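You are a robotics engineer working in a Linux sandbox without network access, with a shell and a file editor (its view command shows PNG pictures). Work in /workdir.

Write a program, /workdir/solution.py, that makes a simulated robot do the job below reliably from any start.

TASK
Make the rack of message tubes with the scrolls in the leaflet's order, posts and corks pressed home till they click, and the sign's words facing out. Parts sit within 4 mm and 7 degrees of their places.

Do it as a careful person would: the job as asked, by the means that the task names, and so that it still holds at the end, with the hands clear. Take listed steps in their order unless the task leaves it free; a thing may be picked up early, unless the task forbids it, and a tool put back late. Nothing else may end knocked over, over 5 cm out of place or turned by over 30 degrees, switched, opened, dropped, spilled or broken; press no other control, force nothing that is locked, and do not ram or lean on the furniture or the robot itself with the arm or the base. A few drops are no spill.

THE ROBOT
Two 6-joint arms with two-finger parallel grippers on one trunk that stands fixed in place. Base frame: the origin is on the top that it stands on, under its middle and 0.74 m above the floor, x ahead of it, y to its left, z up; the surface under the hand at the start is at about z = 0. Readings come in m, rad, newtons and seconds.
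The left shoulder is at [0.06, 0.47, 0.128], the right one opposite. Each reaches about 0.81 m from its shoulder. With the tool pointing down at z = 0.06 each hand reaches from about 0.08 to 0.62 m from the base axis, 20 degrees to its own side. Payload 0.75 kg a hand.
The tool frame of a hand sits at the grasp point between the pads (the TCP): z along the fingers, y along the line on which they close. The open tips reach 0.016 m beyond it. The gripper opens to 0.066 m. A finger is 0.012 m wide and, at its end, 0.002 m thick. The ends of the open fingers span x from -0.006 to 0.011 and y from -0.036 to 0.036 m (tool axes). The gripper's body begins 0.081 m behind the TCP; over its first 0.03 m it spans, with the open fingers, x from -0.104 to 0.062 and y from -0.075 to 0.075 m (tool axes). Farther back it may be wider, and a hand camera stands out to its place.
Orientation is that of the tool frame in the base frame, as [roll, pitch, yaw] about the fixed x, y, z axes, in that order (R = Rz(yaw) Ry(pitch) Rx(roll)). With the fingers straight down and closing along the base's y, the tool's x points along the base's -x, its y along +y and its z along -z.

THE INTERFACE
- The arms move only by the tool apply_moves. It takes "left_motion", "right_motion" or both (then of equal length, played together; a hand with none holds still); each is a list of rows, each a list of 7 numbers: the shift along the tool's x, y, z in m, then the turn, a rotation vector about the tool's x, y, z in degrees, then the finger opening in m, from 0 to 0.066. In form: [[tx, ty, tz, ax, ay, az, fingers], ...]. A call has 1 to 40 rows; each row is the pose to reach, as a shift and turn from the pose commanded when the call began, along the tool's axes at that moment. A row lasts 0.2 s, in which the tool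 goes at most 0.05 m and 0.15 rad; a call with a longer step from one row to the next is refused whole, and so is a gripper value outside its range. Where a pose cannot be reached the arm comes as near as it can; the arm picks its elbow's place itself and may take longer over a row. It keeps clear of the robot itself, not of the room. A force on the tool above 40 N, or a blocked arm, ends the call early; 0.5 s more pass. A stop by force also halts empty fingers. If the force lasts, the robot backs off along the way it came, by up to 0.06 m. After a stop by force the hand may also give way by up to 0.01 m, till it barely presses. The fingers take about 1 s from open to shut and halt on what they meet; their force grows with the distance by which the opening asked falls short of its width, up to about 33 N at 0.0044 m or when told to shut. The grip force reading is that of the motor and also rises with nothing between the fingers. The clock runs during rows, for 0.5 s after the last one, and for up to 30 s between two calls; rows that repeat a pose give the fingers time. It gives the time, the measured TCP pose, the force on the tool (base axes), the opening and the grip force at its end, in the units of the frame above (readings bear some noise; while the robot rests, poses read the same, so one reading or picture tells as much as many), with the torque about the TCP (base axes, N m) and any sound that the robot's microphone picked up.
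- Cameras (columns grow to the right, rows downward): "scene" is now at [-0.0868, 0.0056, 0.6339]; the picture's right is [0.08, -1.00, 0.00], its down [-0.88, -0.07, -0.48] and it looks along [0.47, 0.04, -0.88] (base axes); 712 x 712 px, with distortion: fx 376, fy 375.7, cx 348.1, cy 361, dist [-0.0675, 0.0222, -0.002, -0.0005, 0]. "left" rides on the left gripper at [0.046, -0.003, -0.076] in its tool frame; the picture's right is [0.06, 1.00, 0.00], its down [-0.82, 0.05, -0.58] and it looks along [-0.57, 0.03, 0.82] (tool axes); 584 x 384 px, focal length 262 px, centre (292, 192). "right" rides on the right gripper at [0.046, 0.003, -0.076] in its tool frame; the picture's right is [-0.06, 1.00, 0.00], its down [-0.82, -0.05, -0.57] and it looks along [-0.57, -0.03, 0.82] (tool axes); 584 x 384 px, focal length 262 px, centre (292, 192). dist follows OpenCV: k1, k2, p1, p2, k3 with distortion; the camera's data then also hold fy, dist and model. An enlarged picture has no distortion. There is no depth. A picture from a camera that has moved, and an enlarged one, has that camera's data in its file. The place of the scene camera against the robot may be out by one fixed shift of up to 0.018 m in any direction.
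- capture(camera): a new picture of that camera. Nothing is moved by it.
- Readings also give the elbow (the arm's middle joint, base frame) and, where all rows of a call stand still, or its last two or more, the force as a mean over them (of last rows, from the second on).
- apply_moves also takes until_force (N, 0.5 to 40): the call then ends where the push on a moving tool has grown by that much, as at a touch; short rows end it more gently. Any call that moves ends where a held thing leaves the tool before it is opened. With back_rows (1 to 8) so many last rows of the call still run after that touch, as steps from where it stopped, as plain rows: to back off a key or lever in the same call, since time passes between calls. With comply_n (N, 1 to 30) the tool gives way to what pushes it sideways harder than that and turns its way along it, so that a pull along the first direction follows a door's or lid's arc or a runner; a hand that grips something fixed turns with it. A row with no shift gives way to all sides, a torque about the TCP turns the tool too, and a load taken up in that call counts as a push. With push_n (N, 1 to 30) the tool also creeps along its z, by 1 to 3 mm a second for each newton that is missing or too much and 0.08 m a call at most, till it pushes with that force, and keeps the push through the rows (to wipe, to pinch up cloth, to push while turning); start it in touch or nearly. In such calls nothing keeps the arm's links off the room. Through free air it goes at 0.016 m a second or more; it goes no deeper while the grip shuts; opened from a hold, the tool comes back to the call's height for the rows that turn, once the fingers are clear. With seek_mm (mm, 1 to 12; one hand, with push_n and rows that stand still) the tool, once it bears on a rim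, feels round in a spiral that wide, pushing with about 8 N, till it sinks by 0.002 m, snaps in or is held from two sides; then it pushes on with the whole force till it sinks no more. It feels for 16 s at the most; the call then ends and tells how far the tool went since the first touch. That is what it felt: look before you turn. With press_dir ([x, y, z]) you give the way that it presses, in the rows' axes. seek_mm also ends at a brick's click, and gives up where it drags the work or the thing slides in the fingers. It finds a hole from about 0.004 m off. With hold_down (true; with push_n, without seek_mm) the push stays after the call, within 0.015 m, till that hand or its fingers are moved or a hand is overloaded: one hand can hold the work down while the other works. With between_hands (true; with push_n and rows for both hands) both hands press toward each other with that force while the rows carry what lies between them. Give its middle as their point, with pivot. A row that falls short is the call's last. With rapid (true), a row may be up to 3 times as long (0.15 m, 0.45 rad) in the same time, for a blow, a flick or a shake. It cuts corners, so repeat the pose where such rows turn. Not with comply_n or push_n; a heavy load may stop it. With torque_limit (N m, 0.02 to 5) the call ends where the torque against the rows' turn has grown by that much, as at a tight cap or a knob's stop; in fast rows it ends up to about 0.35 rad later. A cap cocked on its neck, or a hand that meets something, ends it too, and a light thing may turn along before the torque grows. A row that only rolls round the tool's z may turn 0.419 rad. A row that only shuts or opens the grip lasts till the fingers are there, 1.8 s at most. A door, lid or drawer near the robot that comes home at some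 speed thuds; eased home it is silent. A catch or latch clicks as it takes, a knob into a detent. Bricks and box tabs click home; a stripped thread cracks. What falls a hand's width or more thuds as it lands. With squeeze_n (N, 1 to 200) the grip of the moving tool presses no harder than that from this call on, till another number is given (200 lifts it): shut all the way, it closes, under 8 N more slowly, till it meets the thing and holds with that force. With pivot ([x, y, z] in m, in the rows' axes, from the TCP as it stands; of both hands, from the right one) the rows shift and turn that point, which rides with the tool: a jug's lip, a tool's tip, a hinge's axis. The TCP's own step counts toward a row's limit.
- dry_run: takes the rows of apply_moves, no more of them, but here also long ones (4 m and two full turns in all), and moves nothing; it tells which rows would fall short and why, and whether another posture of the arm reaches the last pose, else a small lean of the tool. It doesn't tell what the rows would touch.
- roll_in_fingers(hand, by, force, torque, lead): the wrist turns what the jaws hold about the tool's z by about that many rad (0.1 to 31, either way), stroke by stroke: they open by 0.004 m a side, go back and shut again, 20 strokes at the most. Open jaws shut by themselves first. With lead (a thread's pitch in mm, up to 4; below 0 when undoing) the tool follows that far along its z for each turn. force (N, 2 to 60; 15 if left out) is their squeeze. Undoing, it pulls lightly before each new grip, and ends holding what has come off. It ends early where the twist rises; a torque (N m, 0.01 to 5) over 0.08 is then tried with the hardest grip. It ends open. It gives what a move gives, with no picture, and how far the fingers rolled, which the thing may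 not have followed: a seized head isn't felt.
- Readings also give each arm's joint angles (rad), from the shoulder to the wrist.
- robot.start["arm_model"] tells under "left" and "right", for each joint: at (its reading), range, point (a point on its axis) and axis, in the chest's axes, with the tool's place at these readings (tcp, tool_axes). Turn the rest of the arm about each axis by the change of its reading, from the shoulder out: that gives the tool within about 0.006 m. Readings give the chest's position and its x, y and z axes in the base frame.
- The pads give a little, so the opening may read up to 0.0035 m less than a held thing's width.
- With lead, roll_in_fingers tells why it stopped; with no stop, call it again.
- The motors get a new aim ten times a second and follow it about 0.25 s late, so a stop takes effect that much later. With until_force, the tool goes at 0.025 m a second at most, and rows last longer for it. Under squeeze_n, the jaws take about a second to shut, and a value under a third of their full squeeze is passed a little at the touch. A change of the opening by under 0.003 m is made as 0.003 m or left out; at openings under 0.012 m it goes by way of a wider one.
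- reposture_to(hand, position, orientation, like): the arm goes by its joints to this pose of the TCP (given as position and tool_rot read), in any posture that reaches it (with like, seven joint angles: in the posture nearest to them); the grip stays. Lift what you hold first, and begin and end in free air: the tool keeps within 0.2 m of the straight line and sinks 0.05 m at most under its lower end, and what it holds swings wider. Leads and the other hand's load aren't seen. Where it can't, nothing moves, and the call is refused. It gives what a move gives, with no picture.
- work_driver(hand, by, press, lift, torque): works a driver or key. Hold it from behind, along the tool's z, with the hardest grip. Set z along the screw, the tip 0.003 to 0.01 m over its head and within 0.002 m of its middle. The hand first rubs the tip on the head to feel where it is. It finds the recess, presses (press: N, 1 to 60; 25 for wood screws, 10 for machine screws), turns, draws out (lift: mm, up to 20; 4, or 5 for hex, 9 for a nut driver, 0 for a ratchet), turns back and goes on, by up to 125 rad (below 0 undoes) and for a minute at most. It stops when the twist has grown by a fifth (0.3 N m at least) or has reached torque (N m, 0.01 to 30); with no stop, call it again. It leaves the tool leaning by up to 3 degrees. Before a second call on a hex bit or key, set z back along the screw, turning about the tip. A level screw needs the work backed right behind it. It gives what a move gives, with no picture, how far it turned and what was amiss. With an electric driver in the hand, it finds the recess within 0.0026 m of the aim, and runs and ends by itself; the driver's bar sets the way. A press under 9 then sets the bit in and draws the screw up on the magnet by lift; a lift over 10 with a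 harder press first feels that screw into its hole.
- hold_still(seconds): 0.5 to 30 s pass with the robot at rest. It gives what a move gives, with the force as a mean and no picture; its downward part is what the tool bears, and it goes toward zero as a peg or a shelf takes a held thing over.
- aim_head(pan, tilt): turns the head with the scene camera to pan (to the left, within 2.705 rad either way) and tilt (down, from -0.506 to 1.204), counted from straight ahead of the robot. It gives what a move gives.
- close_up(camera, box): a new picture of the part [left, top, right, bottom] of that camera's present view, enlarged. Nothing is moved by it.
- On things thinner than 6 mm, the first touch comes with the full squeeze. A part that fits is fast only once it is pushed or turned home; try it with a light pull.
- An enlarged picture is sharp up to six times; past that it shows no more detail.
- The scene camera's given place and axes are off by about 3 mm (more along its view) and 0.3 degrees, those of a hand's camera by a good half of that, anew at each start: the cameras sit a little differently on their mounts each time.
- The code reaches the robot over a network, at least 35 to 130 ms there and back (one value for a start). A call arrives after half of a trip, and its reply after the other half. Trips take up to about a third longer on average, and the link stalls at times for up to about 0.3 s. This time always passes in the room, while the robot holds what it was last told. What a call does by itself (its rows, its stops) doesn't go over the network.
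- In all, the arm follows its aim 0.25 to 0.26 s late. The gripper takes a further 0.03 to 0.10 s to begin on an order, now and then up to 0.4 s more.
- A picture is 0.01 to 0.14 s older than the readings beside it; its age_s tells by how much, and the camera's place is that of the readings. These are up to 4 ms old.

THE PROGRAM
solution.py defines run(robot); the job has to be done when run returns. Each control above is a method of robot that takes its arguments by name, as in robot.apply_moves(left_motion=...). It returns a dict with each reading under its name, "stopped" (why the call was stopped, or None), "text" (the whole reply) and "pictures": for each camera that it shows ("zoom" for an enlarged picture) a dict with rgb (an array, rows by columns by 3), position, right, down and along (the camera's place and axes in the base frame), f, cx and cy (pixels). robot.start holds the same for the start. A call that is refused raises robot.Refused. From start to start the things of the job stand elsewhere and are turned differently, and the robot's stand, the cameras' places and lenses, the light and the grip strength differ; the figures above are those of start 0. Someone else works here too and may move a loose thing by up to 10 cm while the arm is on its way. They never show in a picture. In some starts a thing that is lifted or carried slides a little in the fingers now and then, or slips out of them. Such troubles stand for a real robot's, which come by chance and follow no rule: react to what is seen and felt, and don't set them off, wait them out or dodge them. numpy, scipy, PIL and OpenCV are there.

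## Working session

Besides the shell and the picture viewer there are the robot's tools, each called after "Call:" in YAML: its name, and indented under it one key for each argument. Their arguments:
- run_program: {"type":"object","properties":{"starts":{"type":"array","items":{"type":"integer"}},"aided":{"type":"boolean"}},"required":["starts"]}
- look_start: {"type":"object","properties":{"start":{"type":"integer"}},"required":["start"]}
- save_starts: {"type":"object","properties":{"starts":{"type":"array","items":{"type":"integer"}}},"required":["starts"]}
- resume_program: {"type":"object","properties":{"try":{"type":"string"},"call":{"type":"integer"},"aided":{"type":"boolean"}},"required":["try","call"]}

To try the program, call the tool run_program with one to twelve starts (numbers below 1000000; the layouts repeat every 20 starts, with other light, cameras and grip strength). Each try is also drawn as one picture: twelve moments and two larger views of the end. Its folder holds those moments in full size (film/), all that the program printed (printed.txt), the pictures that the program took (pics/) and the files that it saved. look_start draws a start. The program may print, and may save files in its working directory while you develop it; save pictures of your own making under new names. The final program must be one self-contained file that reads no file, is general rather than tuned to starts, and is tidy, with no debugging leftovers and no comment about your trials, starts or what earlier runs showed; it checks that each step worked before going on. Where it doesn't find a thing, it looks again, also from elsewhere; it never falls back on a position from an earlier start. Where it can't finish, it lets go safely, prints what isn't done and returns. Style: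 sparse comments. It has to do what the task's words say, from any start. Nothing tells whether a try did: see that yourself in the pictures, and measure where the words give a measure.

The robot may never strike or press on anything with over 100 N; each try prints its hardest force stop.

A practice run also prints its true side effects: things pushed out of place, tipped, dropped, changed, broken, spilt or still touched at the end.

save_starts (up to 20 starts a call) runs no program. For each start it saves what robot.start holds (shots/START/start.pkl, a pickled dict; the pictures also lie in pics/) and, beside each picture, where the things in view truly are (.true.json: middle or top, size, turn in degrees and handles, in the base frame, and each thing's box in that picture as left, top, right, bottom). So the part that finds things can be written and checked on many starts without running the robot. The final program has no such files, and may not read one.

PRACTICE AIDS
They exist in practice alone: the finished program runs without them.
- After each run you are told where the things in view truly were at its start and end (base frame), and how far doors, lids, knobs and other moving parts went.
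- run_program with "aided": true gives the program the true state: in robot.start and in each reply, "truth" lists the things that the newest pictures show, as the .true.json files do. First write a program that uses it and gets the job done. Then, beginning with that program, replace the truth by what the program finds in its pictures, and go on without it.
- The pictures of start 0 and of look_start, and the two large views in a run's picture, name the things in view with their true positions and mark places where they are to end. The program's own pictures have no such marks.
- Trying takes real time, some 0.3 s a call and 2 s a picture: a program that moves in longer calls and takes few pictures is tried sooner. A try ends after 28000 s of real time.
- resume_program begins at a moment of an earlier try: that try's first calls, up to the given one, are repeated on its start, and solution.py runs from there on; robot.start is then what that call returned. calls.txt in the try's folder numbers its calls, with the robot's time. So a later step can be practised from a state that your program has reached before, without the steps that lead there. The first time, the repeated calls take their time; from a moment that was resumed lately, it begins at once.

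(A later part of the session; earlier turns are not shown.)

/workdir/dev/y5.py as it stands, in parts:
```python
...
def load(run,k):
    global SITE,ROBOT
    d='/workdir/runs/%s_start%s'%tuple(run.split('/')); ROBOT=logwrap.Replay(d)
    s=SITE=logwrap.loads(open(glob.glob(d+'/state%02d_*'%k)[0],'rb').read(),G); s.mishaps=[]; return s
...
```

```bash
cd /workdir; cat dev/st.py | head -40; ls runs/035_start76 | head -50; python3 dev/st.py 035/76 560 640 'zzzz' | cut -c1-220 | head -150
```

```text
import sys,re
run,a,b=sys.argv[1],int(sys.argv[2]),int(sys.argv[3]); skip=sys.argv[4] if len(sys.argv)>4 else 'XXX'
for l in open('/workdir/runs/%s_start%s/notes.txt'%tuple(run.split('/'))):
    m=re.match(r'\[(\d+)\]',l)
    if m and a<=int(m.group(1))<=b and not re.search(skip,l): print(re.sub(r' +',' ',l.rstrip())[:150].replace('[ ','['))
calls.txt
film
film.png
log.pkl
notes.txt
o0040s.jpg
o0045.jpg
o0054.jpg
o0054s.jpg
o0063.jpg
o0072.jpg
o0072s.jpg
o0122s.jpg
o0127.jpg
o0132.jpg
o0141.jpg
o0141s.jpg
o0152.jpg
o0161.jpg
o0161s.jpg
o0170.jpg
o0179.jpg
o0179s.jpg
o0187.jpg
o0187s.jpg
o0196.jpg
o0196s.jpg
o0211.jpg
o0248s.jpg
o0251.jpg
o0260.jpg
o0260s.jpg
o0269.jpg
o0269s.jpg
o0274.jpg
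o0282.jpg
o0282s.jpg
o0294.jpg
o0294s.jpg
o0298.jpg
o0306.jpg
o0306s.jpg
o0318.jpg
o0318s.jpg
o0322.jpg
o0331.jpg
o0331s.jpg
o0344.jpg
o0344s.jpg
o0348.jpg
[562] fit scroll r7 [0.1 -0.1 -0.3 4. -11.7 0. ] 0.802
[565] sink 1 [-0.2 0.6 -0.5 0.2 1.8 4.9] push -1.4 snap
[566] grip 0 12
[571] fit scroll r4 [-0.1 0.6 -0.3 -6.2 11.1 -0. ] 0.811
[571] fit scroll r12 [0.1 0.1 -0.1 -3.1 5.7 -0. ] 0.824
[571] fit base r5 [-0.3 -0. 0.5 1.7 -1.9 1. ] 0.717
[571] fit tube r4 [0.2 0.2 -0. -2.9 -0.7 -0. ] 0.649
[571] ENTER scroll right tilt 12
[572] peck [0.1 -0.1 -2.3 1.4 -0.1 -1.5] push -13.1
[573] peck [-0. 0.1 0.6 0.6 -0.7 -2.8] push -8.8
[574] peck [0.5 -0.3 1.4 1.1 -4.3 -3.9] push -0.5
[575] sink 1 [-0. -0.3 -0. -4.9 -0.2 -2.6] push -0.1 snap
[575] ENTERED 1
[576] LETGO scroll [-0.4 -0.4 38.1]
[578] grip 24 23.8
[581] fit base r5 [0.2 0. 0.3 0.8 -2.3 -0.8] 0.711
[581] fit scroll r8 [0.1 -1.5 -1.2 -0.3 -0.4 -0. ] 0.439
[581] INSPECT scroll 0 -1.21
[581] RECOVER
[586] fit base r5 [0.2 -0. -0. -0. -2. -0.8] 0.784
[586] fit scroll r8 [-0.5 -1.4 0. -1.5 -8.4 -0. ] 0.613
[586] INSPECT scroll 1 0.046
[586] STEP 15 cork 0.08
[586] PLAN cork cost 1.01 left from [6. 230. 20.3] up 1.0 pitch 12 goal cpu 0.5
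[590] fit cork r7 [-0.7 0.6 0.6 -0.4 -0.7 -0. ] 0.892
[590] fit cork r7 [3. -1.4 0.1 0.2 0.6 0. ] 0.227
[590] ENDS cork up 1.0 0.71 0.765
[593] sink 1 [-0.5 0.6 0. -0.5 2.9 0.1] push 0.4 snap
[594] grip 0 24
[599] fit cork r4 [-0.2 -0.5 -0.5 -6.3 -6.2 -0. ] 0.725
[599] fit cork r12 [0.1 -0.1 -0.1 -9.2 -8.2 -0. ] 0.735
[599] fit cork r12 [0.1 -0.1 -0.1 -9.2 -8.2 -0. ] 0.735
[599] fit cork r12 [0.1 -0.1 -0.8 -108.1 -129.9 0.1] 0.373
[599] ENDS cork up 1.0 0.765 0.462
[599] fit base r5 [-0.4 0.1 0.5 -0.1 -2. 0.1] 0.725
[599] fit tube r4 [0.7 0.4 -0.3 -1.9 2.6 -0. ] 0.689
[599] ENTER cork left tilt 12
[600] peck [0. 0.8 -1.4 0.6 4.6 0.3] push -0.4
[601] peck [-0.2 0.5 0.8 -2.4 -2.3 2.8] push -4.5
[602] peck [0.1 0.3 -0.1 -0.1 5.2 2.9] push -0.9
[603] sink 1 [1.1 0.7 -0.9 5.5 4.2 5.6] push -0.8
[603] ENTERED 1
[604] bear 4 [1.4 -0.1 -8.6 0. 2.2 1.1] F [5.5, -6.5, 11.2]
[605] bear 7 [1.1 -0. -8.8 -2. 1.3 0.7] F [8.6, -11.4, 16.0]
[606] LETGO cork [1.1 0.2 -1.1]
[608] grip 35 35
[611] fit base r5 [0. -0.1 0.4 1.1 0.9 -0.5] 0.746
[611] fit cork r8 [0.5 0.4 1.3 -22. -19.3 -0. ] 0.697
[611] INSPECT cork 1 1.34
[614] fit cork r7 [0.2 0.6 0.2 -17.4 9.2 -0.5] 0.833
[615] grip 1 0
[616] peck [-0.2 0.6 -1. -0.9 4.1 3.5] push 0.2
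[617] sink 1 [1. -0.9 9.7 -7.2 -2.5 3.5] push 3.6
[618] bear 8 [-0.6 1.9 -0.6 8.8 3.5 1. ] F [-4.5, 6.2, 8.8]
[619] bear 13 [-1. 1.6 -1.3 7.5 5. 0.4] F [6.2, -8.0, 20.6]
[620] bear 16 [-1.9 2.4 -1.9 7.6 6.4 2.1] F [10.1, -10.9, 25.1] snap
[623] grip 35 35
[623] STEP 16 cork 0.04
[623] PLAN cork cost 1.66 right from [27.9 -387.7 20.1] up 1.0 pitch 22 goal cpu 0.3
[628] fit cork r7 [-1. -0.4 0.4 0.1 -1.4 0. ] 0.863
[628] fit cork r7 [4.5 0.6 0. 0.1 0.7 -0. ] 0.298
[628] ENDS cork up 1.0 0.582 0.665
[631] sink 1 [-0.8 -0.1 -0.1 -2.4 1. 0.8] push 0.1 snap
[632] grip 0 24
[637] fit cork r4 [-1. -0.9 -1.2 -3.6 6. 0. ] 0.414
[637] fit cork r12 [0.7 1.1 -2.3 25.8 -21.8 -0.1] 0.631
[637] fit cork r12 [-0. 0. -0. -0.3 0.3 0. ] 0.656
[637] fit cork r12 [1. 1. 4.4 60.9 -48.6 -0.2] 0.354
[637] ENDS cork up 1.0 0.665 0.402
[637] fit base r5 [0.1 -0.1 0.1 0.7 1.1 -0.1] 0.681
[637] fit tube r4 [-0.2 0.8 -0.1 -1.4 -4.2 -0. ] 0.595
[637] ENTER cork right tilt 22
[638] peck [-0. 0.3 -0.8 1.8 0.9 0.8] push -0.2
[639] peck [-0.6 -1.5 -4.8 -5.1 0.5 -5.3] push -10.9
[640] peck [0.2 0.1 -0.5 1.4 3.6 -0.3] push -0.9
```

```bash
cd /workdir; grep -n "STEP\|setback\|RECOVER" runs/035_start76/notes.txt | tail -24; python3 dev/st.py 035/76 700 830 'fit cork r12|peck' | cut -c1-200 | head -120
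```

```text
238:[269] STEP 5 tube -0.08
267:[294] STEP 6 tube -0.04
296:[318] STEP 7 tube 0
325:[344] STEP 8 tube 0.04
354:[370] STEP 9 tube 0.08
362:[379] RECOVER
418:[462] STEP 10 scroll 0.08
438:[486] RECOVER
442:[491] STEP 11 scroll 0.04
462:[513] STEP 12 scroll 0
482:[536] STEP 13 scroll -0.04
502:[559] STEP 14 scroll -0.08
522:[581] RECOVER
526:[586] STEP 15 cork 0.08
561:[623] STEP 16 cork 0.04
596:[661] STEP 17 cork 0
630:[698] STEP 18 cork -0.04
665:[738] STEP 19 cork -0.08
694:[771] RECOVER
777:[853] RECOVER
866:[943] RECOVER
958:[1034] RECOVER
1049:[1128] RECOVER
1140:[1215] RECOVER
[703] fit cork r7 [-0.1 0.4 0.3 0.3 -0.4 0. ] 0.705
[703] fit cork r7 [-1.3 -6.2 -0. -0. 0.1 -0. ] 0.313
[703] ENDS cork up 1.0 0.604 0.491
[706] sink 1 [-0.9 -0.6 -0.7 -3.7 -1.2 0.3] push 1.2 snap
[707] grip 0 23.8
[712] fit cork r4 [-0.3 -0.2 0.1 -5.9 -1.8 -0. ] 0.505
[712] ENDS cork up 1.0 0.491 0.496
[712] fit base r5 [-0.3 0. 0.2 0.9 0.8 0.4] 0.688
[712] fit tube r4 [-0.3 -0.1 -0.3 -2.4 -0.2 0. ] 0.714
[712] ENTER cork left tilt 32
[716] sink 1 [0.3 0. -0.7 0.5 1.4 1.6] push 0.3
[716] ENTERED 1
[717] bear 4 [-0.1 0. -7.9 0.5 1.4 -0.1] F [4.8, -8.0, 10.6]
[718] bear 7 [0.1 0.8 -8.1 2.9 -2.5 1.2] F [11.3, -17.7, 17.4]
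[719] LETGO cork [0.2 0.1 -0.3]
[721] grip 35 34.8
[724] fit base r5 [0.1 -0. 0.1 -0.1 -2.5 -0.3] 0.65
[724] fit cork r8 [0.5 -0.2 1. -20.4 -22.1 -0. ] 0.771
[724] INSPECT cork 1 0.964
[728] fit cork r7 [-0.1 -0.1 0.7 37.2 8.6 0.7] 0.851
[729] grip 1 0
[732] sink 2 [-1.2 0.3 8.9 -0.8 1.9 5. ] push 5.4
[733] bear 8 [0.2 -0.2 -0.2 -2.5 -1.2 1.6] F [2.4, 3.1, 12.9]
[734] bear 13 [0.1 -1.9 -0.6 -10.1 -1.7 1.1] F [5.1, 5.6, 20.4]
[735] bear 16 [-0.7 -1.9 -1.7 -9.1 1.1 1.6] F [8.1, 10.7, 26.9] snap
[738] grip 35 35
[738] STEP 19 cork -0.08
[738] PLAN cork cost 6.94 left from [94.4 41.9 20.1] up 1.0 pitch 42 (array([-130., -120., 10.]), 1) cpu 1.3
[743] fit cork r7 [-0.1 1. 0.8 -1.2 0.5 -0. ] 0.749
[743] fit cork r7 [-2.4 -5.1 -0. 0.3 0.3 0. ] 0.24
[743] ENDS cork up 1.0 0.724 0.609
[746] sink 1 [-0.8 0.1 -0.1 -1.5 1.9 -1. ] push 0.5 snap
[747] grip 0 24
[752] fit cork r4 [-0.5 -0. -0.5 10.1 3.1 -0. ] 0.57
[752] ENDS cork up 1.0 0.609 0.34
[754] sink 1 [0.6 1.3 4.2 1.7 -4.9 -0.4] push 2.1 snap
[754] LETGO cork [0. 0. 0.2]
[756] grip 35 35
[757] PLAN cork cost 0.909 right from [-129.4 -118.7 20.2] up 1.0 pitch 12 goal cpu 0.2
[762] fit cork r7 [-0.7 -0.7 0.9 0.7 -0.8 0. ] 0.874
[762] fit cork r7 [2.7 1.9 0. -0.3 0.4 0. ] 0.228
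[762] ENDS cork up 1.0 0.34 0.746
[765] sink 1 [0.1 -0.4 0.1 3.2 2.2 -3.9] push 0.6 snap
[766] grip 0 23.8
[771] fit cork r4 [-0. 0.6 -0.1 5. -8.6 -0. ] 0.713
[771] ENDS cork up 1.0 0.746 0.491
[771] fit base r5 [1.5 -3. -0.5 0.1 0.1 -19. ] 0.236
[771] fit base r16 [0.1 -0.2 -0.3 -0.2 0.5 0.6] 0.245
[771] SETBACK the base is not where it was
[771] RECOVER
[809] fit base r5 [-0.1 -2.9 -1. -0.6 3.4 -16.1] 0.25
[809] fit base r20 [-0. -1. -0.5 -0.2 0.9 -0.6] 0.233
[809] fit tube block r5 [-0.3 -0.1 0.3 -0.1 0.2 0.4] 0.933
[809] fit scroll block r5 [0. -0.1 -0.1 -0.2 1. -0.3] 0.861
[809] fit sign r5 [-0.1 -0. 0.2 -0.2 -0.1 -0.2] 0.786
[809] SURVEY
[809] PLAN cork cost 1.09 right from [-24.6 -137.6 182.7] up 0.9 pitch 11 goal cpu 0.1
[813] fit cork r4 [-0. -0. -0.2 -5.1 -4.2 0. ] 0.72
[813] ENDS cork up 1.0 0.491 0.468
[813] fit base r5 [0.2 0.8 0. -0.8 -0.1 24.3] 0.248
[813] fit base r16 [-12.7 3.5 0.2 -0.9 -1.6 -20.9] 0.353
[813] fit tube r4 [-0.7 -1.6 0. 25.4 -14.6 0.1] 0.26
[813] ENTER cork right tilt 11
[817] sink 1 [2.5 0.1 7.1 2.6 -17.6 2.3] push 5.9
[819] sink 1 [1.1 0.3 7.1 4.6 -13.6 1.9] push 8.5
[821] sink 1 [1.3 -0.8 6.9 3.4 -12.1 -3.5] push 7.2
[821] ENTERED 0
[826] fit cork r4 [-0.2 0. 0.1 0. 6.8 -0. ] 0.565
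[826] ENDS cork up 1.0 0.468 0.503
[826] fit base r5 [0.3 -2.8 -0.2 -0.1 1.5 1.7] 0.318
[826] fit base r16 [0.4 8.5 -0.2 0.1 1.5 0.1] 0.325
[826] fit tube r4 [-0.1 -1.6 -0. 44.9 -1.1 -0.1] 0.219
[826] ENTER cork right tilt 11
[829] sink 0 [3.3 1.7 18. 23.6 -29.4 1.4] push 11.1
[829] ENTERED 0
```

```bash
cd /workdir; cat dev/pics.py; python3 dev/pics.py 035/76:724s,743,743s,752s,762s,771s; sed -n 730,775p runs/035_start76/calls.txt | cut -c1-200
```

```text
import cv2,sys,glob
sys.path.insert(0,'/workdir/dev'); import logwrap
ims=[]
for a in sys.argv[1:]:
    d,ns=a.split(':'); d=glob.glob('/workdir/runs/%s_start%s'%tuple(d.split('/')))[0]; fs=sorted(glob.glob(d+'/o*.jpg'))
    for n in ns.split(','):
        f=fs[int(n)] if n[0]=='-' else d+'/o%04d%s.jpg'%(int(n.rstrip('s')),'s'*n.endswith('s'))
        im=cv2.imread(f)[:,:,::-1]
        if im.shape[:2]==(384,584): im=im[:,100:484]
        if im.shape[1]<800: im=cv2.resize(im,(400,400),interpolation=cv2.INTER_AREA)
        ims.append(im)
logwrap.show(ims,min(4,len(ims)) if ims[0].shape[1]<800 else 1)
730 1047.0 s apply_moves
731 1047.8 s apply_moves
732 1048.6 s apply_moves
733 1049.3 s apply_moves
734 1050.5 s apply_moves
735 1051.3 s apply_moves
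736 1052.1 s apply_moves
737 1053.5 s apply_moves
738 1054.7 s apply_moves
739 1059.6 s apply_moves
740 1063.6 s apply_moves
741 1066.2 s apply_moves
742 1066.3 s capture
743 1066.5 s close_up
744 1067.6 s apply_moves
745 1068.8 s apply_moves
746 1069.5 s apply_moves
747 1070.5 s apply_moves
748 1073.7 s apply_moves
749 1076.3 s apply_moves
750 1079.2 s apply_moves
751 1079.2 s capture
752 1079.4 s close_up
753 1080.9 s apply_moves
754 1081.8 s apply_moves
755 1082.6 s apply_moves
756 1083.6 s apply_moves
757 1086.6 s apply_moves
758 1092.2 s apply_moves
759 1095.0 s apply_moves
760 1097.6 s apply_moves
761 1097.7 s capture
762 1097.9 s close_up
763 1099.3 s apply_moves
764 1100.5 s apply_moves
765 1101.3 s apply_moves
766 1102.3 s apply_moves
767 1105.3 s apply_moves
768 1107.1 s apply_moves
769 1108.3 s apply_moves
770 1108.4 s capture
771 1108.6 s close_up
772 1110.7 s apply_moves
773 1111.8 s apply_moves
774 1115.0 s apply_moves
775 1115.8 s reposture_to[ WARN:0@0.018] global loadsave.cpp:275 findDecoder imread_('/workdir/runs/035_start76/o0743s.jpg'): can't open/read file: check file path/integrity
Traceback (most recent call last):
  File "/workdir/dev/pics.py", line 8, in <module>
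    im=cv2.imread(f)[:,:,::-1]
       ~~~~~~~~~~~~~^^^^^^^^^^
TypeError: 'NoneType' object is not subscriptable
```

View /workdir/v/a.png

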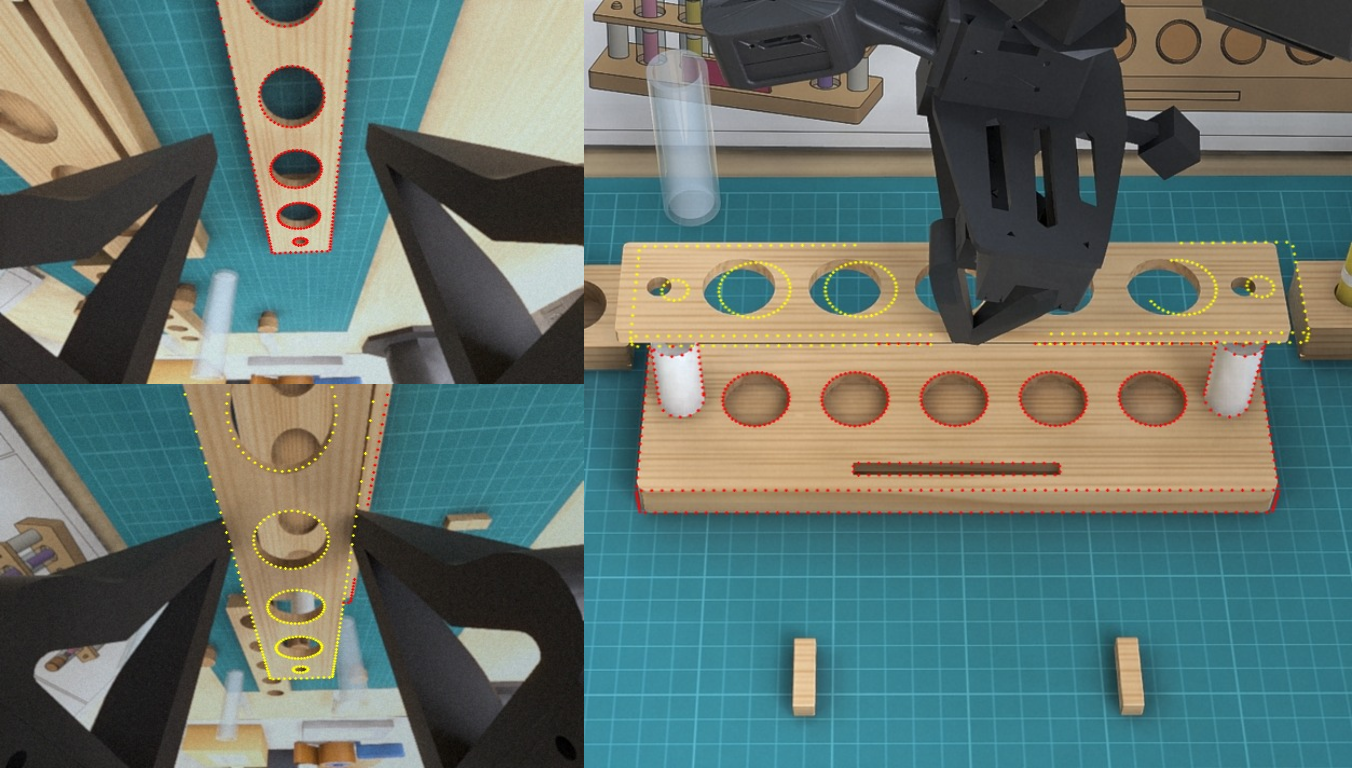

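```bash
cd /workdir; ls runs/035_start76/o07[2-9]* runs/035_start76/o08[0-2]*; python3 dev/pics.py 035/76:724,724s,743,752,752s,762,771,771s
```

```text
runs/035_start76/o0724.jpg
runs/035_start76/o0724s.jpg
runs/035_start76/o0728.jpg
runs/035_start76/o0743.jpg
runs/035_start76/o0752.jpg
runs/035_start76/o0752s.jpg
runs/035_start76/o0762.jpg
runs/035_start76/o0771.jpg
runs/035_start76/o0771s.jpg
runs/035_start76/o0809s.jpg
runs/035_start76/o0813.jpg
runs/035_start76/o0813s.jpg
runs/035_start76/o0826.jpg
runs/035_start76/o0826s.jpg
```

View /workdir/v/a.png

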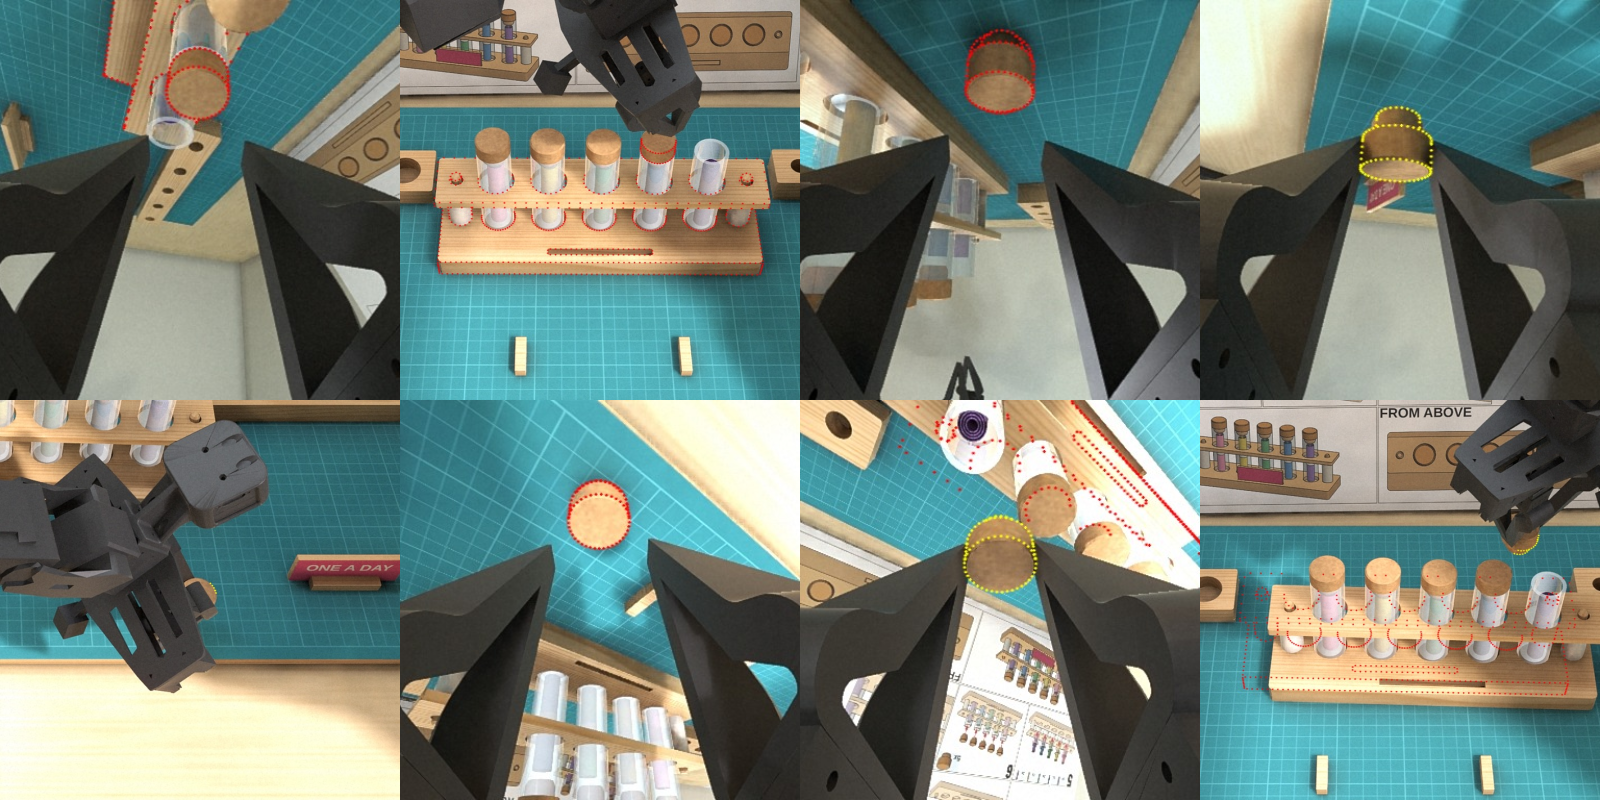

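```bash
cd /workdir; cat dev/logwrap.py | head -60; cat src/f_plan.py
```

```text
import pickle,glob,cv2,numpy as np
class Rec:
    def __init__(s,robot):
        s.r=robot; s.start=robot.start; s.Refused=robot.Refused; s.log=[('start',{},s.strip(robot.start))]; s.truth=robot.start.get('truth')
    def strip(s,r):
        return {a:(b if a!='pictures' else {c:{x:y for x,y in p.items() if x!='rgb'} for c,p in b.items()}) for a,b in r.items() if a!='truth' or r['pictures']}
    def __getattr__(s,n):
        def f(**k):
            r=getattr(s.r,n)(**k); s.log.append((n,k,s.strip(r))); s.truth=r.get('truth'); return r
        return f
    def save(s): pickle.dump(s.log,open('log.pkl','wb'))
class Done(Exception): pass
class Replay:
    class Refused(Exception): pass
    def __init__(s,d,stop=None):
        s.d=d; s.log=pickle.load(open(d+'/log.pkl','rb')); s.i=0; s.stop=stop; s.num=dict(zip([i for i,l in enumerate(s.log) if l[2]['pictures']],sorted({int(f.split('/')[-1].split('_')[0]) for f in glob.glob(d+'/pics/*.png')}))); s.start=s.get(0); s.truth=s.start.get('truth')
    def get(s,i):
        r=dict(s.log[i][2]); r['pictures']={c:dict(p,rgb=cv2.imread('%s/pics/%03d_%s.png'%(s.d,s.num[i],c))[:,:,::-1].copy()) for c,p in r['pictures'].items()}
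        return r
    def __getattr__(s,n):
        def f(**k):
            s.i+=1
            if s.i>=len(s.log) or s.i==s.stop or s.log[s.i][0]!=n: raise Done((s.i,n))
            r=s.get(s.i); s.truth=r.get('truth',s.truth); return r
        return f
    def save(s): pass
def draw(v,P,col=(255,0,0),img=None,k=1):
    img=cv2.resize(v.rgb,None,fx=k,fy=k,interpolation=cv2.INTER_CUBIC) if img is None else img
    for u in (v.project(P[:,:3])+.5)*k-.5:
        if abs(u).max()<5000: cv2.circle(img,tuple((u*8).astype(int)),6,col,-1,cv2.LINE_AA,3)
    return img
def show(ims,cols,name='/workdir/v/a.png'):
    h=max(i.shape[0] for i in ims);w=max(i.shape[1] for i in ims)
    W=np.zeros((h*((len(ims)+cols-1)//cols),w*cols,3),'u1')
    for k,i in enumerate(ims): W[k//cols*h:k//cols*h+i.shape[0],k%cols*w:k%cols*w+i.shape[1]]=i
    cv2.imwrite(name,W[:,:,::-1])
import io
def dumps(obj,G):
    class P(pickle.Pickler):
        def persistent_id(s,o):
            if isinstance(o,type) and G.get(o.__name__) is o and o.__name__ in ('Site','Thing','Arm','View','Space','Link'): return o.__name__
        def reducer_override(s,o):
            if type(o).__name__ in ('Site','Thing','Arm','View','Space','Link'): return _new,(type(o),),o.__dict__
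            return NotImplemented
    f=io.BytesIO(); P(f).dump(obj); return f.getvalue()
def _new(c): return c.__new__(c)
def loads(b,G):
    class U(pickle.Unpickler):
        def persistent_load(s,n): return G[n]
    return U(io.BytesIO(b)).load()
# ---------------------------------------------------------------- planning

# The height on a thing that is gripped, and the tool's z at which that point lies.
GRIP_POINT = {'post': (0.029, 0.008), 'tube': (0.074, 0.007), 'cork': (0.0165, 0.0115), 'scroll': (0.059, 0.009),
              'plate': (0.003, 0.0125), 'sign': (0.027, 0.0135)}
# The height that is gripped where the fingers come from the thing's foot.
FOOT_GRIP = {'post': 0.020, 'tube': 0.011, 'cork': 0.012, 'scroll': 0.020}
OPENING = {'post': 0.028, 'tube': 0.035, 'cork': 0.035, 'scroll': 0.024, 'plate': 0.056, 'sign': 0.0125}
PAD_X = 0.003
PITCHES = np.array([-180, -150, -135, -120, -90, -55, -45, -35, -25, -12, 0, 12, 22, 32, 42, 52, 60, 90, 120, 135, 150]) * DEG
TRANSFER_COST = 2.5
# With the elbow straighter than this, the joints' friction reads as a force that may stop the arm.
STRETCHED = 0.8
# By how much the middle of a route may go up, and in toward the shoulder.
DETOURS = ((0, 0), (0.02, 0), (0.04, 0.03), (0.06, 0.07), (0.08, 0.12), (0.10, 0.2), (0.02, -0.04), (0.05, -0.08))


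def holds_for(kind):
    """Poses of a thing in the tool frame; at pitch 0 the fingers point at its top."""
    height, depth = GRIP_POINT[kind]
    if kind in ROUND:
        shallow = max(depth, FINGER_TIP - 0.35 * SOLIDS[kind][0][0] - 0.001)
        grips = [(FOOT_GRIP[kind] if abs(p) > 2 else height, shallow if abs(p) > 0.5 else depth, turn(1, np.pi + p))
                 for p in PITCHES]
    else:
        grips = [(height, depth, turn(1, np.pi + p) @ turn(2, s * np.pi / 2)) for p in PITCHES[7:14] for s in (1, -1)]
    return np.array([frame([PAD_X, 0, z], R) @ frame([0, 0, -h]) for h, z, R in grips])


def pokes_for(kind):
    """Poses of a thing in the tool frame that have the lowest corner of the shut fingers on its top."""
    turns = holds_for(kind)[:, :3, :3]
    turns = turns[turns[:, 2, 2] < -0.8]
    tips = lattice([PAD_X], [0], [FINGER_TIP]) - np.outer(np.sign(turns[:, 0, 2].round(3)), [0.005, 0, 0])
    return frame(tips, turns) @ frame([0, 0, -SOLIDS[kind][-1][2]])


def spins(kind, pose):
    """The poses that look the same as this one."""
    if kind not in ROUND:
        return pose @ frame(R=turn(2, np.array([0, np.pi] if kind == 'plate' else [0])))
    if abs(pose[2, 2]) > 0.9:
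        return pose @ frame(R=turn(2, np.arange(36) * 10 * DEG))
    level = unit(np.cross(UP, pose[:3, 2]))
    flat = frame(pose[:3, 3], np.c_[np.cross(level, pose[:3, 2]), level, pose[:3, 2]])
    return flat @ frame(R=turn(2, np.add.outer([0, 180], [0, -12, 12, -25, 25]).ravel() * DEG))


def end_on(holds):
    """The cost of holds in which the hand's camera looks along the thing, and so can't tell where its foot is."""
    return 4 * np.exp(-(norm(np.cross(holds[:, :3, 2], [-0.48, 0, 0.88]), axis=1) / 0.3) ** 2)


class Space:
    """What the grippers must keep off, the tool poses that have failed, and the height that clears the parts."""

    def __init__(self, things, fixed, mishaps):
        self.mishaps = mishaps
        self.footprints = fixed + [row for t in things for row in t.footprints()]
        self.clear = 0.022 + max([0.06] + [row[-1] for t in things if t.kind != 'leaflet' for row in t.footprints()])

    def hover(self, tools, low=1.0):
        """Raises the tool poses till the fingers and the lowest point of their load clear the parts."""
        return lifted(tools, np.maximum(self.clear - np.minimum(low, tools[..., 2, 3] - 0.018), 0.02))

    def rate(self, arms, thing, pose, holds, care=1.0):
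        """For each arm and hold, the cost of coming straight down to the thing at that pose, and the best tool pose."""
        tools = spins(thing.kind, pose) @ inv(holds)[:, None]
        hovers = self.hover(tools, lowest(thing, pose))
        cost = []
        for arm in arms:
            q, above = arm.joints_for(tools), arm.joints_for(hovers)
            ok = arm.reaches(q) & arm.reaches(above) & (abs(q - above).max(-1) < 1.2) & (tools[..., 2, 2] < -0.45)
            strain = 0.6 * q[..., 3] ** 2 + 0.04 * q[..., 5] ** 2 + np.exp((STRETCHED - above[..., 2]) / 0.1)
            turning = 0.04 * ((tools - arm.pose)[..., :3, :3] ** 2).sum((-1, -2))
            cost.append(np.where(ok, strain + turning + 2 * care * (1 + tools[..., 2, 2]), np.inf))
        cost = np.array(cost) + sum(2 * np.exp(-(((tools - T) * [2.5, 2.5, 4, 18]) ** 2).sum((-1, -2))) for T in self.mishaps)
        ok = np.isfinite(cost).any(0)
        if ok.any():
            points, margin = gripper_points(OPENING[thing.kind])
            P = carry(tools[ok], points)
            room = (distances(self.footprints, P) - margin).min(1)
            ground = (distances([(0, 0, 0, *MAT_HALF, 0, MAT_TOP), (0, 0, 0, 9, 9, 0, 0)], P) - margin).min(1)
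            cost[:, ok] += np.exp(np.minimum(1.2 - room / 0.003 + 2 * (room < 0.001), 9)) + np.exp(np.minimum(-ground / 0.001, 9))
            cost[:, ok] += np.where((room > -0.002) & (ground > -0.0015), 0, np.inf)
        return cost.min(-1), tools[np.arange(len(holds)), cost.argmin(-1)]

    def spots(self, count):
        """Free places well apart, in the scene camera's sight."""
        xy = lattice(np.arange(-0.22, 0.03, 0.01), np.arange(-0.37, 0.375, 0.01))
        low, high = (distances(self.footprints, np.c_[xy, np.full(len(xy), z)]) for z in (0.0, 0.05))
        worth = np.minimum(low, 0.05) + np.minimum(high, 0.06) - 0.03 * abs(xy[:, 1]) - 0.02 * (floor_at(xy) == 0)
        free = (low > 0.024) & (abs((abs(xy) - MAT_HALF).max(1)) > 0.028)
        found = []
        while free.any() and len(found) < count:
            i = np.argmax(np.where(free, worth, -1))
            found.append((np.r_[xy[i], floor_at(xy[i])], min(low[i], abs((abs(xy[i]) - MAT_HALF).max()))))
            free &= norm(xy - xy[i], axis=1) > 0.075
        return found

    def resting_poses(self, thing, upright):
        """Poses in which the thing may be put down for a while: on its foot, or else in the other ways."""
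        spots = self.spots(12)
        if upright:
            return [frame(p) for p, _ in spots] if thing.kind != 'scroll' else []
        roomy = [p for p, room in spots if room > thing.length / 2 + 0.012][:4]
        lying = [frame(p + thing.radius * UP, turn(2, a * DEG) @ turn(1, np.pi / 2)) @ frame([0, 0, -thing.length / 2])
                 for p in roomy for a in range(0, 360, 60)]
        if thing.kind == 'cork':
            return [frame(p + thing.length * UP, turn(0, np.pi)) for p in roomy] + lying
        return lying

    def route(self, arm, goal):
        """Joint vias from the arm's aim to the goal that keep the gripper and its load off the things."""
        points, margin = gripper_points(max(arm.opening, 0.03))
        if arm.held:
            load = carry(arm.held.seat, arm.held.corners())
            points, margin = np.vstack([points, load]), np.r_[margin, np.zeros(len(load))]
        best = None
        for up, inward in DETOURS:
            between = np.linspace(arm.aim, goal, 5)[1:-1]
            T = arm.tool(between)
            vias = arm.joints_for(frame(up * UP + inward * unit((arm.shoulder - T[:, :3, 3]) * [1, 1, 0])) @ T)
            vias = [between[1]] if not up else list(vias[arm.reaches(vias) & (abs(vias - between).max(1) < 1.2)])
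            path = np.vstack([np.linspace(a, b, 8) for a, b in zip([arm.aim] + vias, vias + [goal])])[2:-2]
            room = (distances(self.footprints, carry(lifted(arm.tool(path), -0.008), points)) - margin).min()
            room -= 0.01 * (~arm.off_wall(path)).sum()
            if best is None or room > best[0] + 0.002:
                best = room, vias + [goal]
            if room > 0.008:
                break
        return best[1]


def plan(site, things, goal, care=1.0, regrip=False):
    """The first move on the cheapest way of one of the things to the goal, or with no goal onto its foot at a free spot.

    Gives the cost, the thing, the arm, the hold and the pose to take it to.
    """
    first, arms = things[0], site.arms
    holds = holds_for(first.kind)
    if first.bearer in arms:
        holds = np.vstack([holds, first.seat[None]])
        picks = np.full((1, len(arms), len(holds)), np.inf)
        picks[0, arms.index(first.bearer), -1] = 0
    else:
        picks = np.array([site.space(t).rate(arms, t, t.pose, holds)[0] for t in things])
    space = site.space(*things[:len(things) == 1])
    later = site.space(first.bearer in arms and first, ahead=True)
    ends = [goal] if goal is not None else later.resting_poses(first, True)
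    poses, costs = [], []
    for stage in range(3 if first.kind in ROUND and np.isfinite(picks).any() else 1):
        more = ends if stage == 0 else later.resting_poses(first, stage == 1)
        poses += more
        costs += [space.rate(arms, first, pose, holds, care if stage == 0 else 1.0)[0] for pose in more]
        table = np.array(costs).reshape(-1, len(arms), len(holds))
        if goal is not None and first.kind in ROUND:
            table[0] += end_on(holds)
            table[0, :, -1] += 20 * regrip
        to_go = np.where(np.arange(len(poses)) < len(ends), 0, np.inf)
        for _ in range(4):
            onward = table + to_go[:, None, None]
            via = TRANSFER_COST + (table + onward.min(0, initial=np.inf)).min((1, 2))
            to_go = np.minimum(to_go, via)
        total = picks + onward.min(0, initial=np.inf)
        if total.min() < picks.min() + (stage + 1) * (TRANSFER_COST + 1.5 * stage):
            break
    if not np.isfinite(total).any():
        return np.inf, None, None, None, None
    t, a, h = np.unravel_index(total.argmin(), total.shape)
    return total.min(), things[t], arms[a], holds[h], poses[onward[:, a, h].argmin()]
```

```bash
cd /workdir; cat src/g_site.py
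```

```text
# ---------------------------------------------------------------- the workplace

WORK_AREA = (np.array([-0.27, -0.52]), np.array([0.28, 0.54]))
# The robot's trunk and its arms' feet, in its own frame: x, y, radius, top.
ROBOT_BODY = [(0.03, 0, 0.03, 0.7), (0.03, 0, 0.055, 0.03)]
ROBOT_BODY += [(0.06, y, r, top) for y in (0.47, -0.47) for r, top in ((0.125, 0.03), (0.08, 0.2))]
# Footprints of the wall at the table's right end, and of what is kept beyond its left end.
NEIGHBOURS = [(0, side * (TABLE_END + 0.2), 0, 0.7, 0.2, 0, top) for side, top in ((-1, 1.0), (1, 0.07))]
FLAT_THINGS = ('base', 'plate', 'tube block', 'scroll block', 'sign')
PARTS = {'post': 2, 'plate': 1, 'tube': 5, 'scroll': 5, 'cork': 5, 'sign': 1}
TUBE_SEAT = BASE_HEIGHT - POCKET_DEPTH
SEAT_HEIGHT = {'post': BASE_HEIGHT, 'plate': BASE_HEIGHT + POST_BODY, 'tube': TUBE_SEAT, 'scroll': TUBE_SEAT + 0.004,
               'cork': TUBE_SEAT + 0.076, 'sign': BASE_HEIGHT - SLOT_DEPTH}
# Where on the leaflet its fifth picture shows the scrolls' upper ends.
PRINTED_SCROLLS = np.linspace([0, 0.183, 0.150], [0, 0.128, 0.143], 5)
HEAD_POSES = ((0.0, 0.9), (0.08, 0.8), (-0.08, 1.0))
# Places of the left hand over the mat (x, y, azimuth, tilt) from which its camera surveys it.
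TOUR = np.array([(-0.10, 0.22, 0, 0), (0.06, 0.25, 0, 0.1), (-0.03, 0.08, -1.5, 0.45), (0.0, 0.28, 1.4, 0),
                 (-0.02, 0.2, 2.0, -0.2)])


class Site:
    """What is known of the table, and the looking that keeps it so."""

    def __init__(self, robot):
        self.robot, self.things, self.stands = Link(robot), [], []
        self.surveys, self.attempt, self.mishaps = 0, 0, []
        self.arms = [Arm(self.robot, side) for side in ('left', 'right')]
        self.origin = np.eye(4)

    def all(self, kind):
        return [t for t in self.things if t.kind == kind]

    def one(self, kind):
        if not self.all(kind):
            raise Setback('the %s is not to be seen' % kind)
        return self.all(kind)[0]

    def loose(self, kind, hue=None):
        """The parts at hand; doubtful ones count only after another search has found no better."""
        things = [t for t in self.all(kind) if t.bearer is not self.base and hue in (None, t.hue)]
        return [t for t in things if not t.doubtful] or things * (self.attempt > 0)

    def mounted(self, kind, y):
        return next((t for t in self.all(kind) if t.bearer is self.base and abs(t.seat[1, 3] - y) < 0.015), None)

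    def place(self, kind, y=0.0):
        """Where such a part ends."""
        return self.base.pose @ frame([SLOT_X if kind == 'sign' else ROW_X, y, SEAT_HEIGHT[kind]])

    def forget(self, thing):
        """Leaves it to the next survey to find the thing."""
        thing.rest_on(None, thing.pose)
        if thing.kind in ROUND:
            self.things.remove(thing)

    def space(self, *without, ahead=False):
        """The room as it is without some things, or as it will be with the rack built."""
        body = [(*(self.origin @ [x, y, 0, 1])[:2], 0, 0, 0, r, top) for x, y, r, top in ROBOT_BODY]
        things = [t for t in self.things if t not in without] + self.stands
        if ahead:
            things += [Thing('plate', self.place('plate'))] + [Thing('cork', self.place('cork', y)) for y in POCKETS]
        return Space(things, body + NEIGHBOURS, self.mishaps)

    def travel(self, arm, joints):
        for other in self.arms:
            if other is not arm:
                self.park(other)
        arm.sweep(self.space(arm.held).route(arm, joints))

    def park(self, arm):
        if not arm.parked:
            arm.sweep(self.space(arm.held).route(arm, arm.rest))
            arm.aim = arm.rest

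    def zoom(self, points, eye):
        """An enlarged picture of the scene camera that takes in the points."""
        d = carry(inv(eye), points)
        uv = d[:, :2] / d[:, 2:]
        middle, half = (uv.min(0) + uv.max(0)) / 2, np.ptp(uv, axis=0).max() / 2
        k1, k2 = self.raw.get('dist', [0, 0])[:2]
        r2 = middle @ middle
        centre = middle * (1 + k1 * r2 + k2 * r2 ** 2) * self.raw['f'] + [self.raw['cx'], self.raw['cy']]
        size = self.raw['rgb'].shape[0]
        half = np.clip(half * self.raw['f'], size / 12, size / 2 - 1)
        centre = np.clip(centre, half, size - half)
        box = np.r_[centre - half, centre + half].round().astype(int).tolist()
        return self.robot('close_up', camera='scene', box=box)['pictures']['zoom']

    def watch(self, *things):
        """Views of the things by the camera of the hand that is out, and last a close one by the scene camera."""
        views = [arm.look(self.things) for arm in self.arms if not arm.parked]
        points = np.vstack([carry(t.pose, t.corners()) for t in things])
        view = View(self.zoom(points.mean(0) + 1.12 * (points - points.mean(0)), self.eye), self.eye)
        for arm in self.arms:
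            arm.mask(view, body=True)
        return views + [view]

    def panorama(self):
        (x0, y0), (x1, y1) = WORK_AREA
        strips = [lattice([x0, x1], [y], [0, 0.04]) for y in np.linspace(y0, y1, 7)[1::2]]
        pictures = [self.zoom(np.vstack([s, s + [0, 0.06, 0], s - [0, 0.06, 0]]), self.eye) for s in strips]
        self.scene = View(stitch(pictures, np.median([p['f'] for p in pictures])), self.eye)
        return self.scene

    def tour(self, arm):
        """Views by a hand's camera, from other places at each survey."""
        views = []
        shift = np.sin(self.surveys * np.array([2.4, 1.3, 4.1, 0.9])) * [0.04, 0.06, 0.5, 0.1]
        for x, y, azimuth, tilt in TOUR + shift:
            joints = arm.joints_for(frame([x, y * arm.sign, 0.21], pointing(azimuth * arm.sign, tilt)))
            if arm.reaches(joints):
                self.travel(arm, joints)
                arm.play([arm.aim])
                views.append(arm.look(self.things, wide=True))
        return [view for view in views if view.located]

    def orient(self):
        """Finds the mat and the larger things, and reads the leaflet; turns the head where one of them fails."""
        for arm in self.arms:
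            arm.reset()
        for pan, tilt in HEAD_POSES:
            self.robot('aim_head', pan=pan, tilt=tilt)
            self.raw = self.robot('capture', camera='scene')['pictures']['scene']
            try:
                self.find_mat()
                for kind in FLAT_THINGS:
                    self.things += find([self.scene], kind, 1, (-MAT_HALF, MAT_HALF), self.things)
                self.base = self.one('base')
                self.stands = [Thing(kind + ' stand', levelled(self.one(kind).pose @ frame([0, y, 0]), MAT_TOP))
                               for kind, y in (('plate', -0.06), ('plate', 0.06), ('sign', 0))]
                return self.find_scrolls()
            except Setback as why:
                print('looking again:', why)
        raise Trouble("the things on the table can't be made out")

    def find_mat(self):
        stated = stated_pose(self.raw)
        view = View(self.zoom(lattice([0.12, 0.72], [-0.45, 0.45], [0, 0.1]), stated), stated)
        xs, ys = np.arange(0, 0.8, 0.003), np.arange(-0.7, 0.7, 0.003)
        cells = lattice(xs, ys, [MAT_TOP])
        teal = view.sample(view.teal * (view.green > 0.12), view.project(cells)).reshape(len(xs), len(ys)) > 0.5
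        teal = cv2.morphologyEx(teal.astype('u1'), cv2.MORPH_OPEN, np.ones((3, 3)))
        count, labels, stats, _ = cv2.connectedComponentsWithStats(teal)
        if count < 2:
            raise Setback('the mat is not to be seen')
        centre, _, angle = cv2.minAreaRect(cells[labels.ravel() == 1 + stats[1:, 4].argmax(), :2].astype('f4'))
        view.pose = inv(frame([*centre, 0], turn(2, ((angle + 45) % 90 - 45) * DEG))) @ stated
        view.locate(inv(weights([0.02] * 3, [0.02] * 3)), [], (16, 8, 4, 2))
        self.eye = view.pose
        if self.panorama().locate(inv(weights([0.01] * 3, [0.01] * 3)), [], (10, 4)) is None:
            raise Setback("the mat's grid can't be made out")
        self.eye = view.pose = self.scene.pose
        origin = self.eye @ inv(stated)
        yaw = turn(2, np.arctan2(origin[1, 0], origin[0, 0]))
        self.origin = frame((self.eye[:3, 3] - yaw @ stated[:3, 3]) * [1, 1, 0], yaw)
        for arm in self.arms:
            arm.origin = self.origin
        self.things = find_leaflet(view)

    def find_scrolls(self):
        block = self.one('scroll block')
        for scroll in in_block('scroll', None, [block]):
            upper = carry(scroll.pose, lattice([0], [-0.002, 0, 0.002], np.linspace(0.042, 0.058, 8)))
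            scroll.hue = tuple(np.median(self.scene.sample(tones(self.scene), self.scene.project(upper)), 0))
            scroll.rest_on(block, scroll.pose)
            self.things.append(scroll)
        self.hues = self.in_order(np.array([t.hue for t in self.all('scroll')]))

    def in_order(self, hues):
        """Sorts the scrolls' colours as the leaflet prints them, from left to right."""
        sheet = self.one('leaflet').pose
        view = View(self.zoom(carry(sheet, PRINTED_SCROLLS), self.eye), self.eye)
        shifts = lattice([0], *[np.arange(-0.005, 0.0051, 0.001)] * 2)
        spots = shifts[:, None, None] + PRINTED_SCROLLS[:, None] + lattice([0], [-0.001, 0, 0.001], [-0.002, 0, 0.002])
        printed = view.sample(np.dstack([view.warmth, view.green]), view.project(carry(sheet, spots))).mean(2)
        printed -= printed.mean(1, keepdims=True)
        printed, real = printed[(printed ** 2).sum((1, 2)).argmax()], hues - hues.mean(0)
        unlike = norm(printed[:, None] / printed.std() - real / real.std(), axis=2)
        order = linear_sum_assignment(unlike)[1]
        if (unlike.argmin(1) != order).sum() > 1:
            raise Setback("the scrolls' order can't be read")
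        return [tuple(hues[k]) for k in order]

    def survey(self):
        """Checks the things that aren't yet in the rack, and finds anew those that are not where they were."""
        views = [self.panorama() if self.surveys else self.scene] + [v for arm in self.arms for v in self.tour(arm)]
        self.surveys += 1
        for thing in [t for t in self.things if not t.bearer and t.kind != 'leaflet']:
            if not thing.doubtful and any(
                    refit(thing, witnesses(thing, views), self.things, rest_prior(thing), reach) > enough(thing, 0.45)
                    for reach in ((0.005,) if thing.kind in ROUND else (0.005, 0.02))):
                continue
            self.forget(thing)
            if thing.kind not in ROUND and not thing.riders:
                others = [t for t in self.things if thing not in (t, t.bearer)]
                for found in find(views, thing.kind, 1, WORK_AREA, others):
                    thing.pose = found.pose
        for kind in ('tube', 'post', 'cork'):
            self.search(views, kind, None, PARTS[kind] - len(self.all(kind)))
        for hue in self.hues:
            self.search(views, 'scroll', hue, 1 - sum(t.hue == hue for t in self.things))

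    def search(self, views, kind, hue, missing):
        """Looks for missing parts in one view after the other, as one may be hidden from the scene camera."""
        weak = []
        for lead in views:
            order = [lead] + [view for view in views if view is not lead]
            for thing in find(order, kind, missing, WORK_AREA, self.things + self.stands, hue) if missing > 0 else []:
                thing.doubtful = thing.score < enough(thing, TRUSTED_SCORE)
                (weak if thing.doubtful else self.things).append(thing)
                missing -= not thing.doubtful
                thing.surety = 0.1 * thing.standing
                refit_ends(thing, witnesses(thing, order), self.things, rest_prior(thing), 0.004)
        for thing in sorted(weak, key=lambda t: -t.score):
            if missing > 0 and not any(clash(views[0], thing, other) for other in self.things):
                self.things.append(thing)
                missing -= 1
```

```bash
cd /workdir; cat > dev/tr.py <<'E'
import pickle,sys,glob,numpy as np
d=glob.glob('/workdir/runs/%s_start%s'%tuple(sys.argv[1].split('/')))[0]
log=pickle.load(open(d+'/log.pkl','rb'))
a,b=int(sys.argv[2]),int(sys.argv[3]); pat=sys.argv[4]
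for i in range(a,b+1):
    n,k,r=log[i]
    s='%d %s'%(i,n)
    if n=='apply_moves':
        side='left' if 'left_motion' in k else 'right'
        s+=' %s n%d pos %s F %s %s %s'%(side[0],len(k[side+'_motion']),np.round(np.array(r[side+'_position'])*1000),np.round(r[side+'_ft_force']),r['stopped'] or '',r.get('heard') or '')
    for t in r.get('truth') or []:
        if pat in t.get('name',''): s+=' | %s %s %s'%(t['name'],np.round(np.array(t.get('middle',t.get('top')))*1000,1),t.get('turn'))
    print(s[:230])
E
python3 dev/tr.py 035/76 720 772 plate; tail -30 runs/035_start76/printed.txt | cut -c1-300
```

```text
720 apply_moves l n1 pos [388. -77. 127.] F [  9. -14.   6.]  
721 apply_moves l n1 pos [388. -77. 126.] F [  9. -13.   4.]  
722 apply_moves l n6 pos [388. -77. 162.] F [-8. 13. -3.]  
setback: the post can't be gripped as it is needed
setback: stopped in row 7 (right hand): the held thing left the tool; the commanded pose is now the measured one
setback: stopped in row 9 (left hand): the held thing left the tool; the commanded pose is now the measured one
setback: the base is not where it was
setback: the cork didn't go into its tube
setback: the cork didn't go into its tube
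setback: the cork didn't go into its tube
setback: the cork didn't go into its tube
setback: the cork didn't go into its tube
not done: too many setbacks; still to mount: 1 x cork, 1 x signTraceback (most recent call last):
  File "/workdir/dev/tr.py", line 12, in <module>
    if pat in t.get('name',''): s+=' | %s %s %s'%(t['name'],np.round(np.array(t.get('middle',t.get('top')))*1000,1),t.get('turn'))
                                                                     ~~~~~~~~~~~~~~~~~~~~~~~~~~~~~~~~~~~~~~^~~~~
TypeError: unsupported operand type(s) for *: 'NoneType' and 'int'
```

```bash
cd /workdir; python3 - <<'E'
import pickle
log=pickle.load(open('runs/035_start76/log.pkl','rb'))
print(log[724][2]['truth'][:3]); print([t['name'] for t in log[724][2]['truth']])
E
cat dev/fin.py
```

```text
[{'name': 'rack top plate', 'centre': [0.388, -0.036, 0.069], 'size': [0.25, 0.044, 0.006], 'yaw': -90.0, 'tilt': 0, 'foot_top_z': [0.066, 0.072]}, {'name': 'message tube', 'centre': [0.389, 0.005, 0.063], 'size': [0.026, 0.024, 0.085], 'yaw': -133.0, 'tilt': 0, 'foot_top_z': [0.02, 0.105]}, {'name': 'pink message scroll', 'centre': [0.391, 0.045, 0.057], 'size': [0.013, 0.013, 0.066], 'yaw': -39.0, 'tilt': 0, 'foot_top_z': [0.024, 0.09]}]
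['rack top plate', 'message tube', 'pink message scroll', 'message tube', 'yellow message scroll', 'message tube', 'green message scroll', 'message tube', 'blue message scroll', 'message tube', 'purple message scroll', 'rack sign', 'rack post', 'rack post', 'cork stopper', 'cork stopper']
import pickle,glob,sys,re
for d in sorted(glob.glob('/workdir/runs/%s_start*'%sys.argv[1])):
    L=pickle.load(open(d+'/log.pkl','rb'))
    t=[e[2]['truth'] for e in L if e[2].get('truth')]
    if not t: print(d[-11:],'no truth'); continue
    t0,t=t[0],t[-1]
    g=lambda k,f:[f(x) for x in t if k in x['name']]
    p=g('plate',lambda x:x['centre'])
    print(d[-11:],'plate',p,g('plate',lambda x:x['yaw']),'sign',g('sign',lambda x:(x['centre'],x['tilt'])),'tilt',max([0]+[x['tilt'] for x in t if 'sign' not in x['name']]),
      {k:sorted(set(g(k,lambda x:round(x['centre'][2]*1e3)))) for k in('post','tube','scroll','cork')})
```

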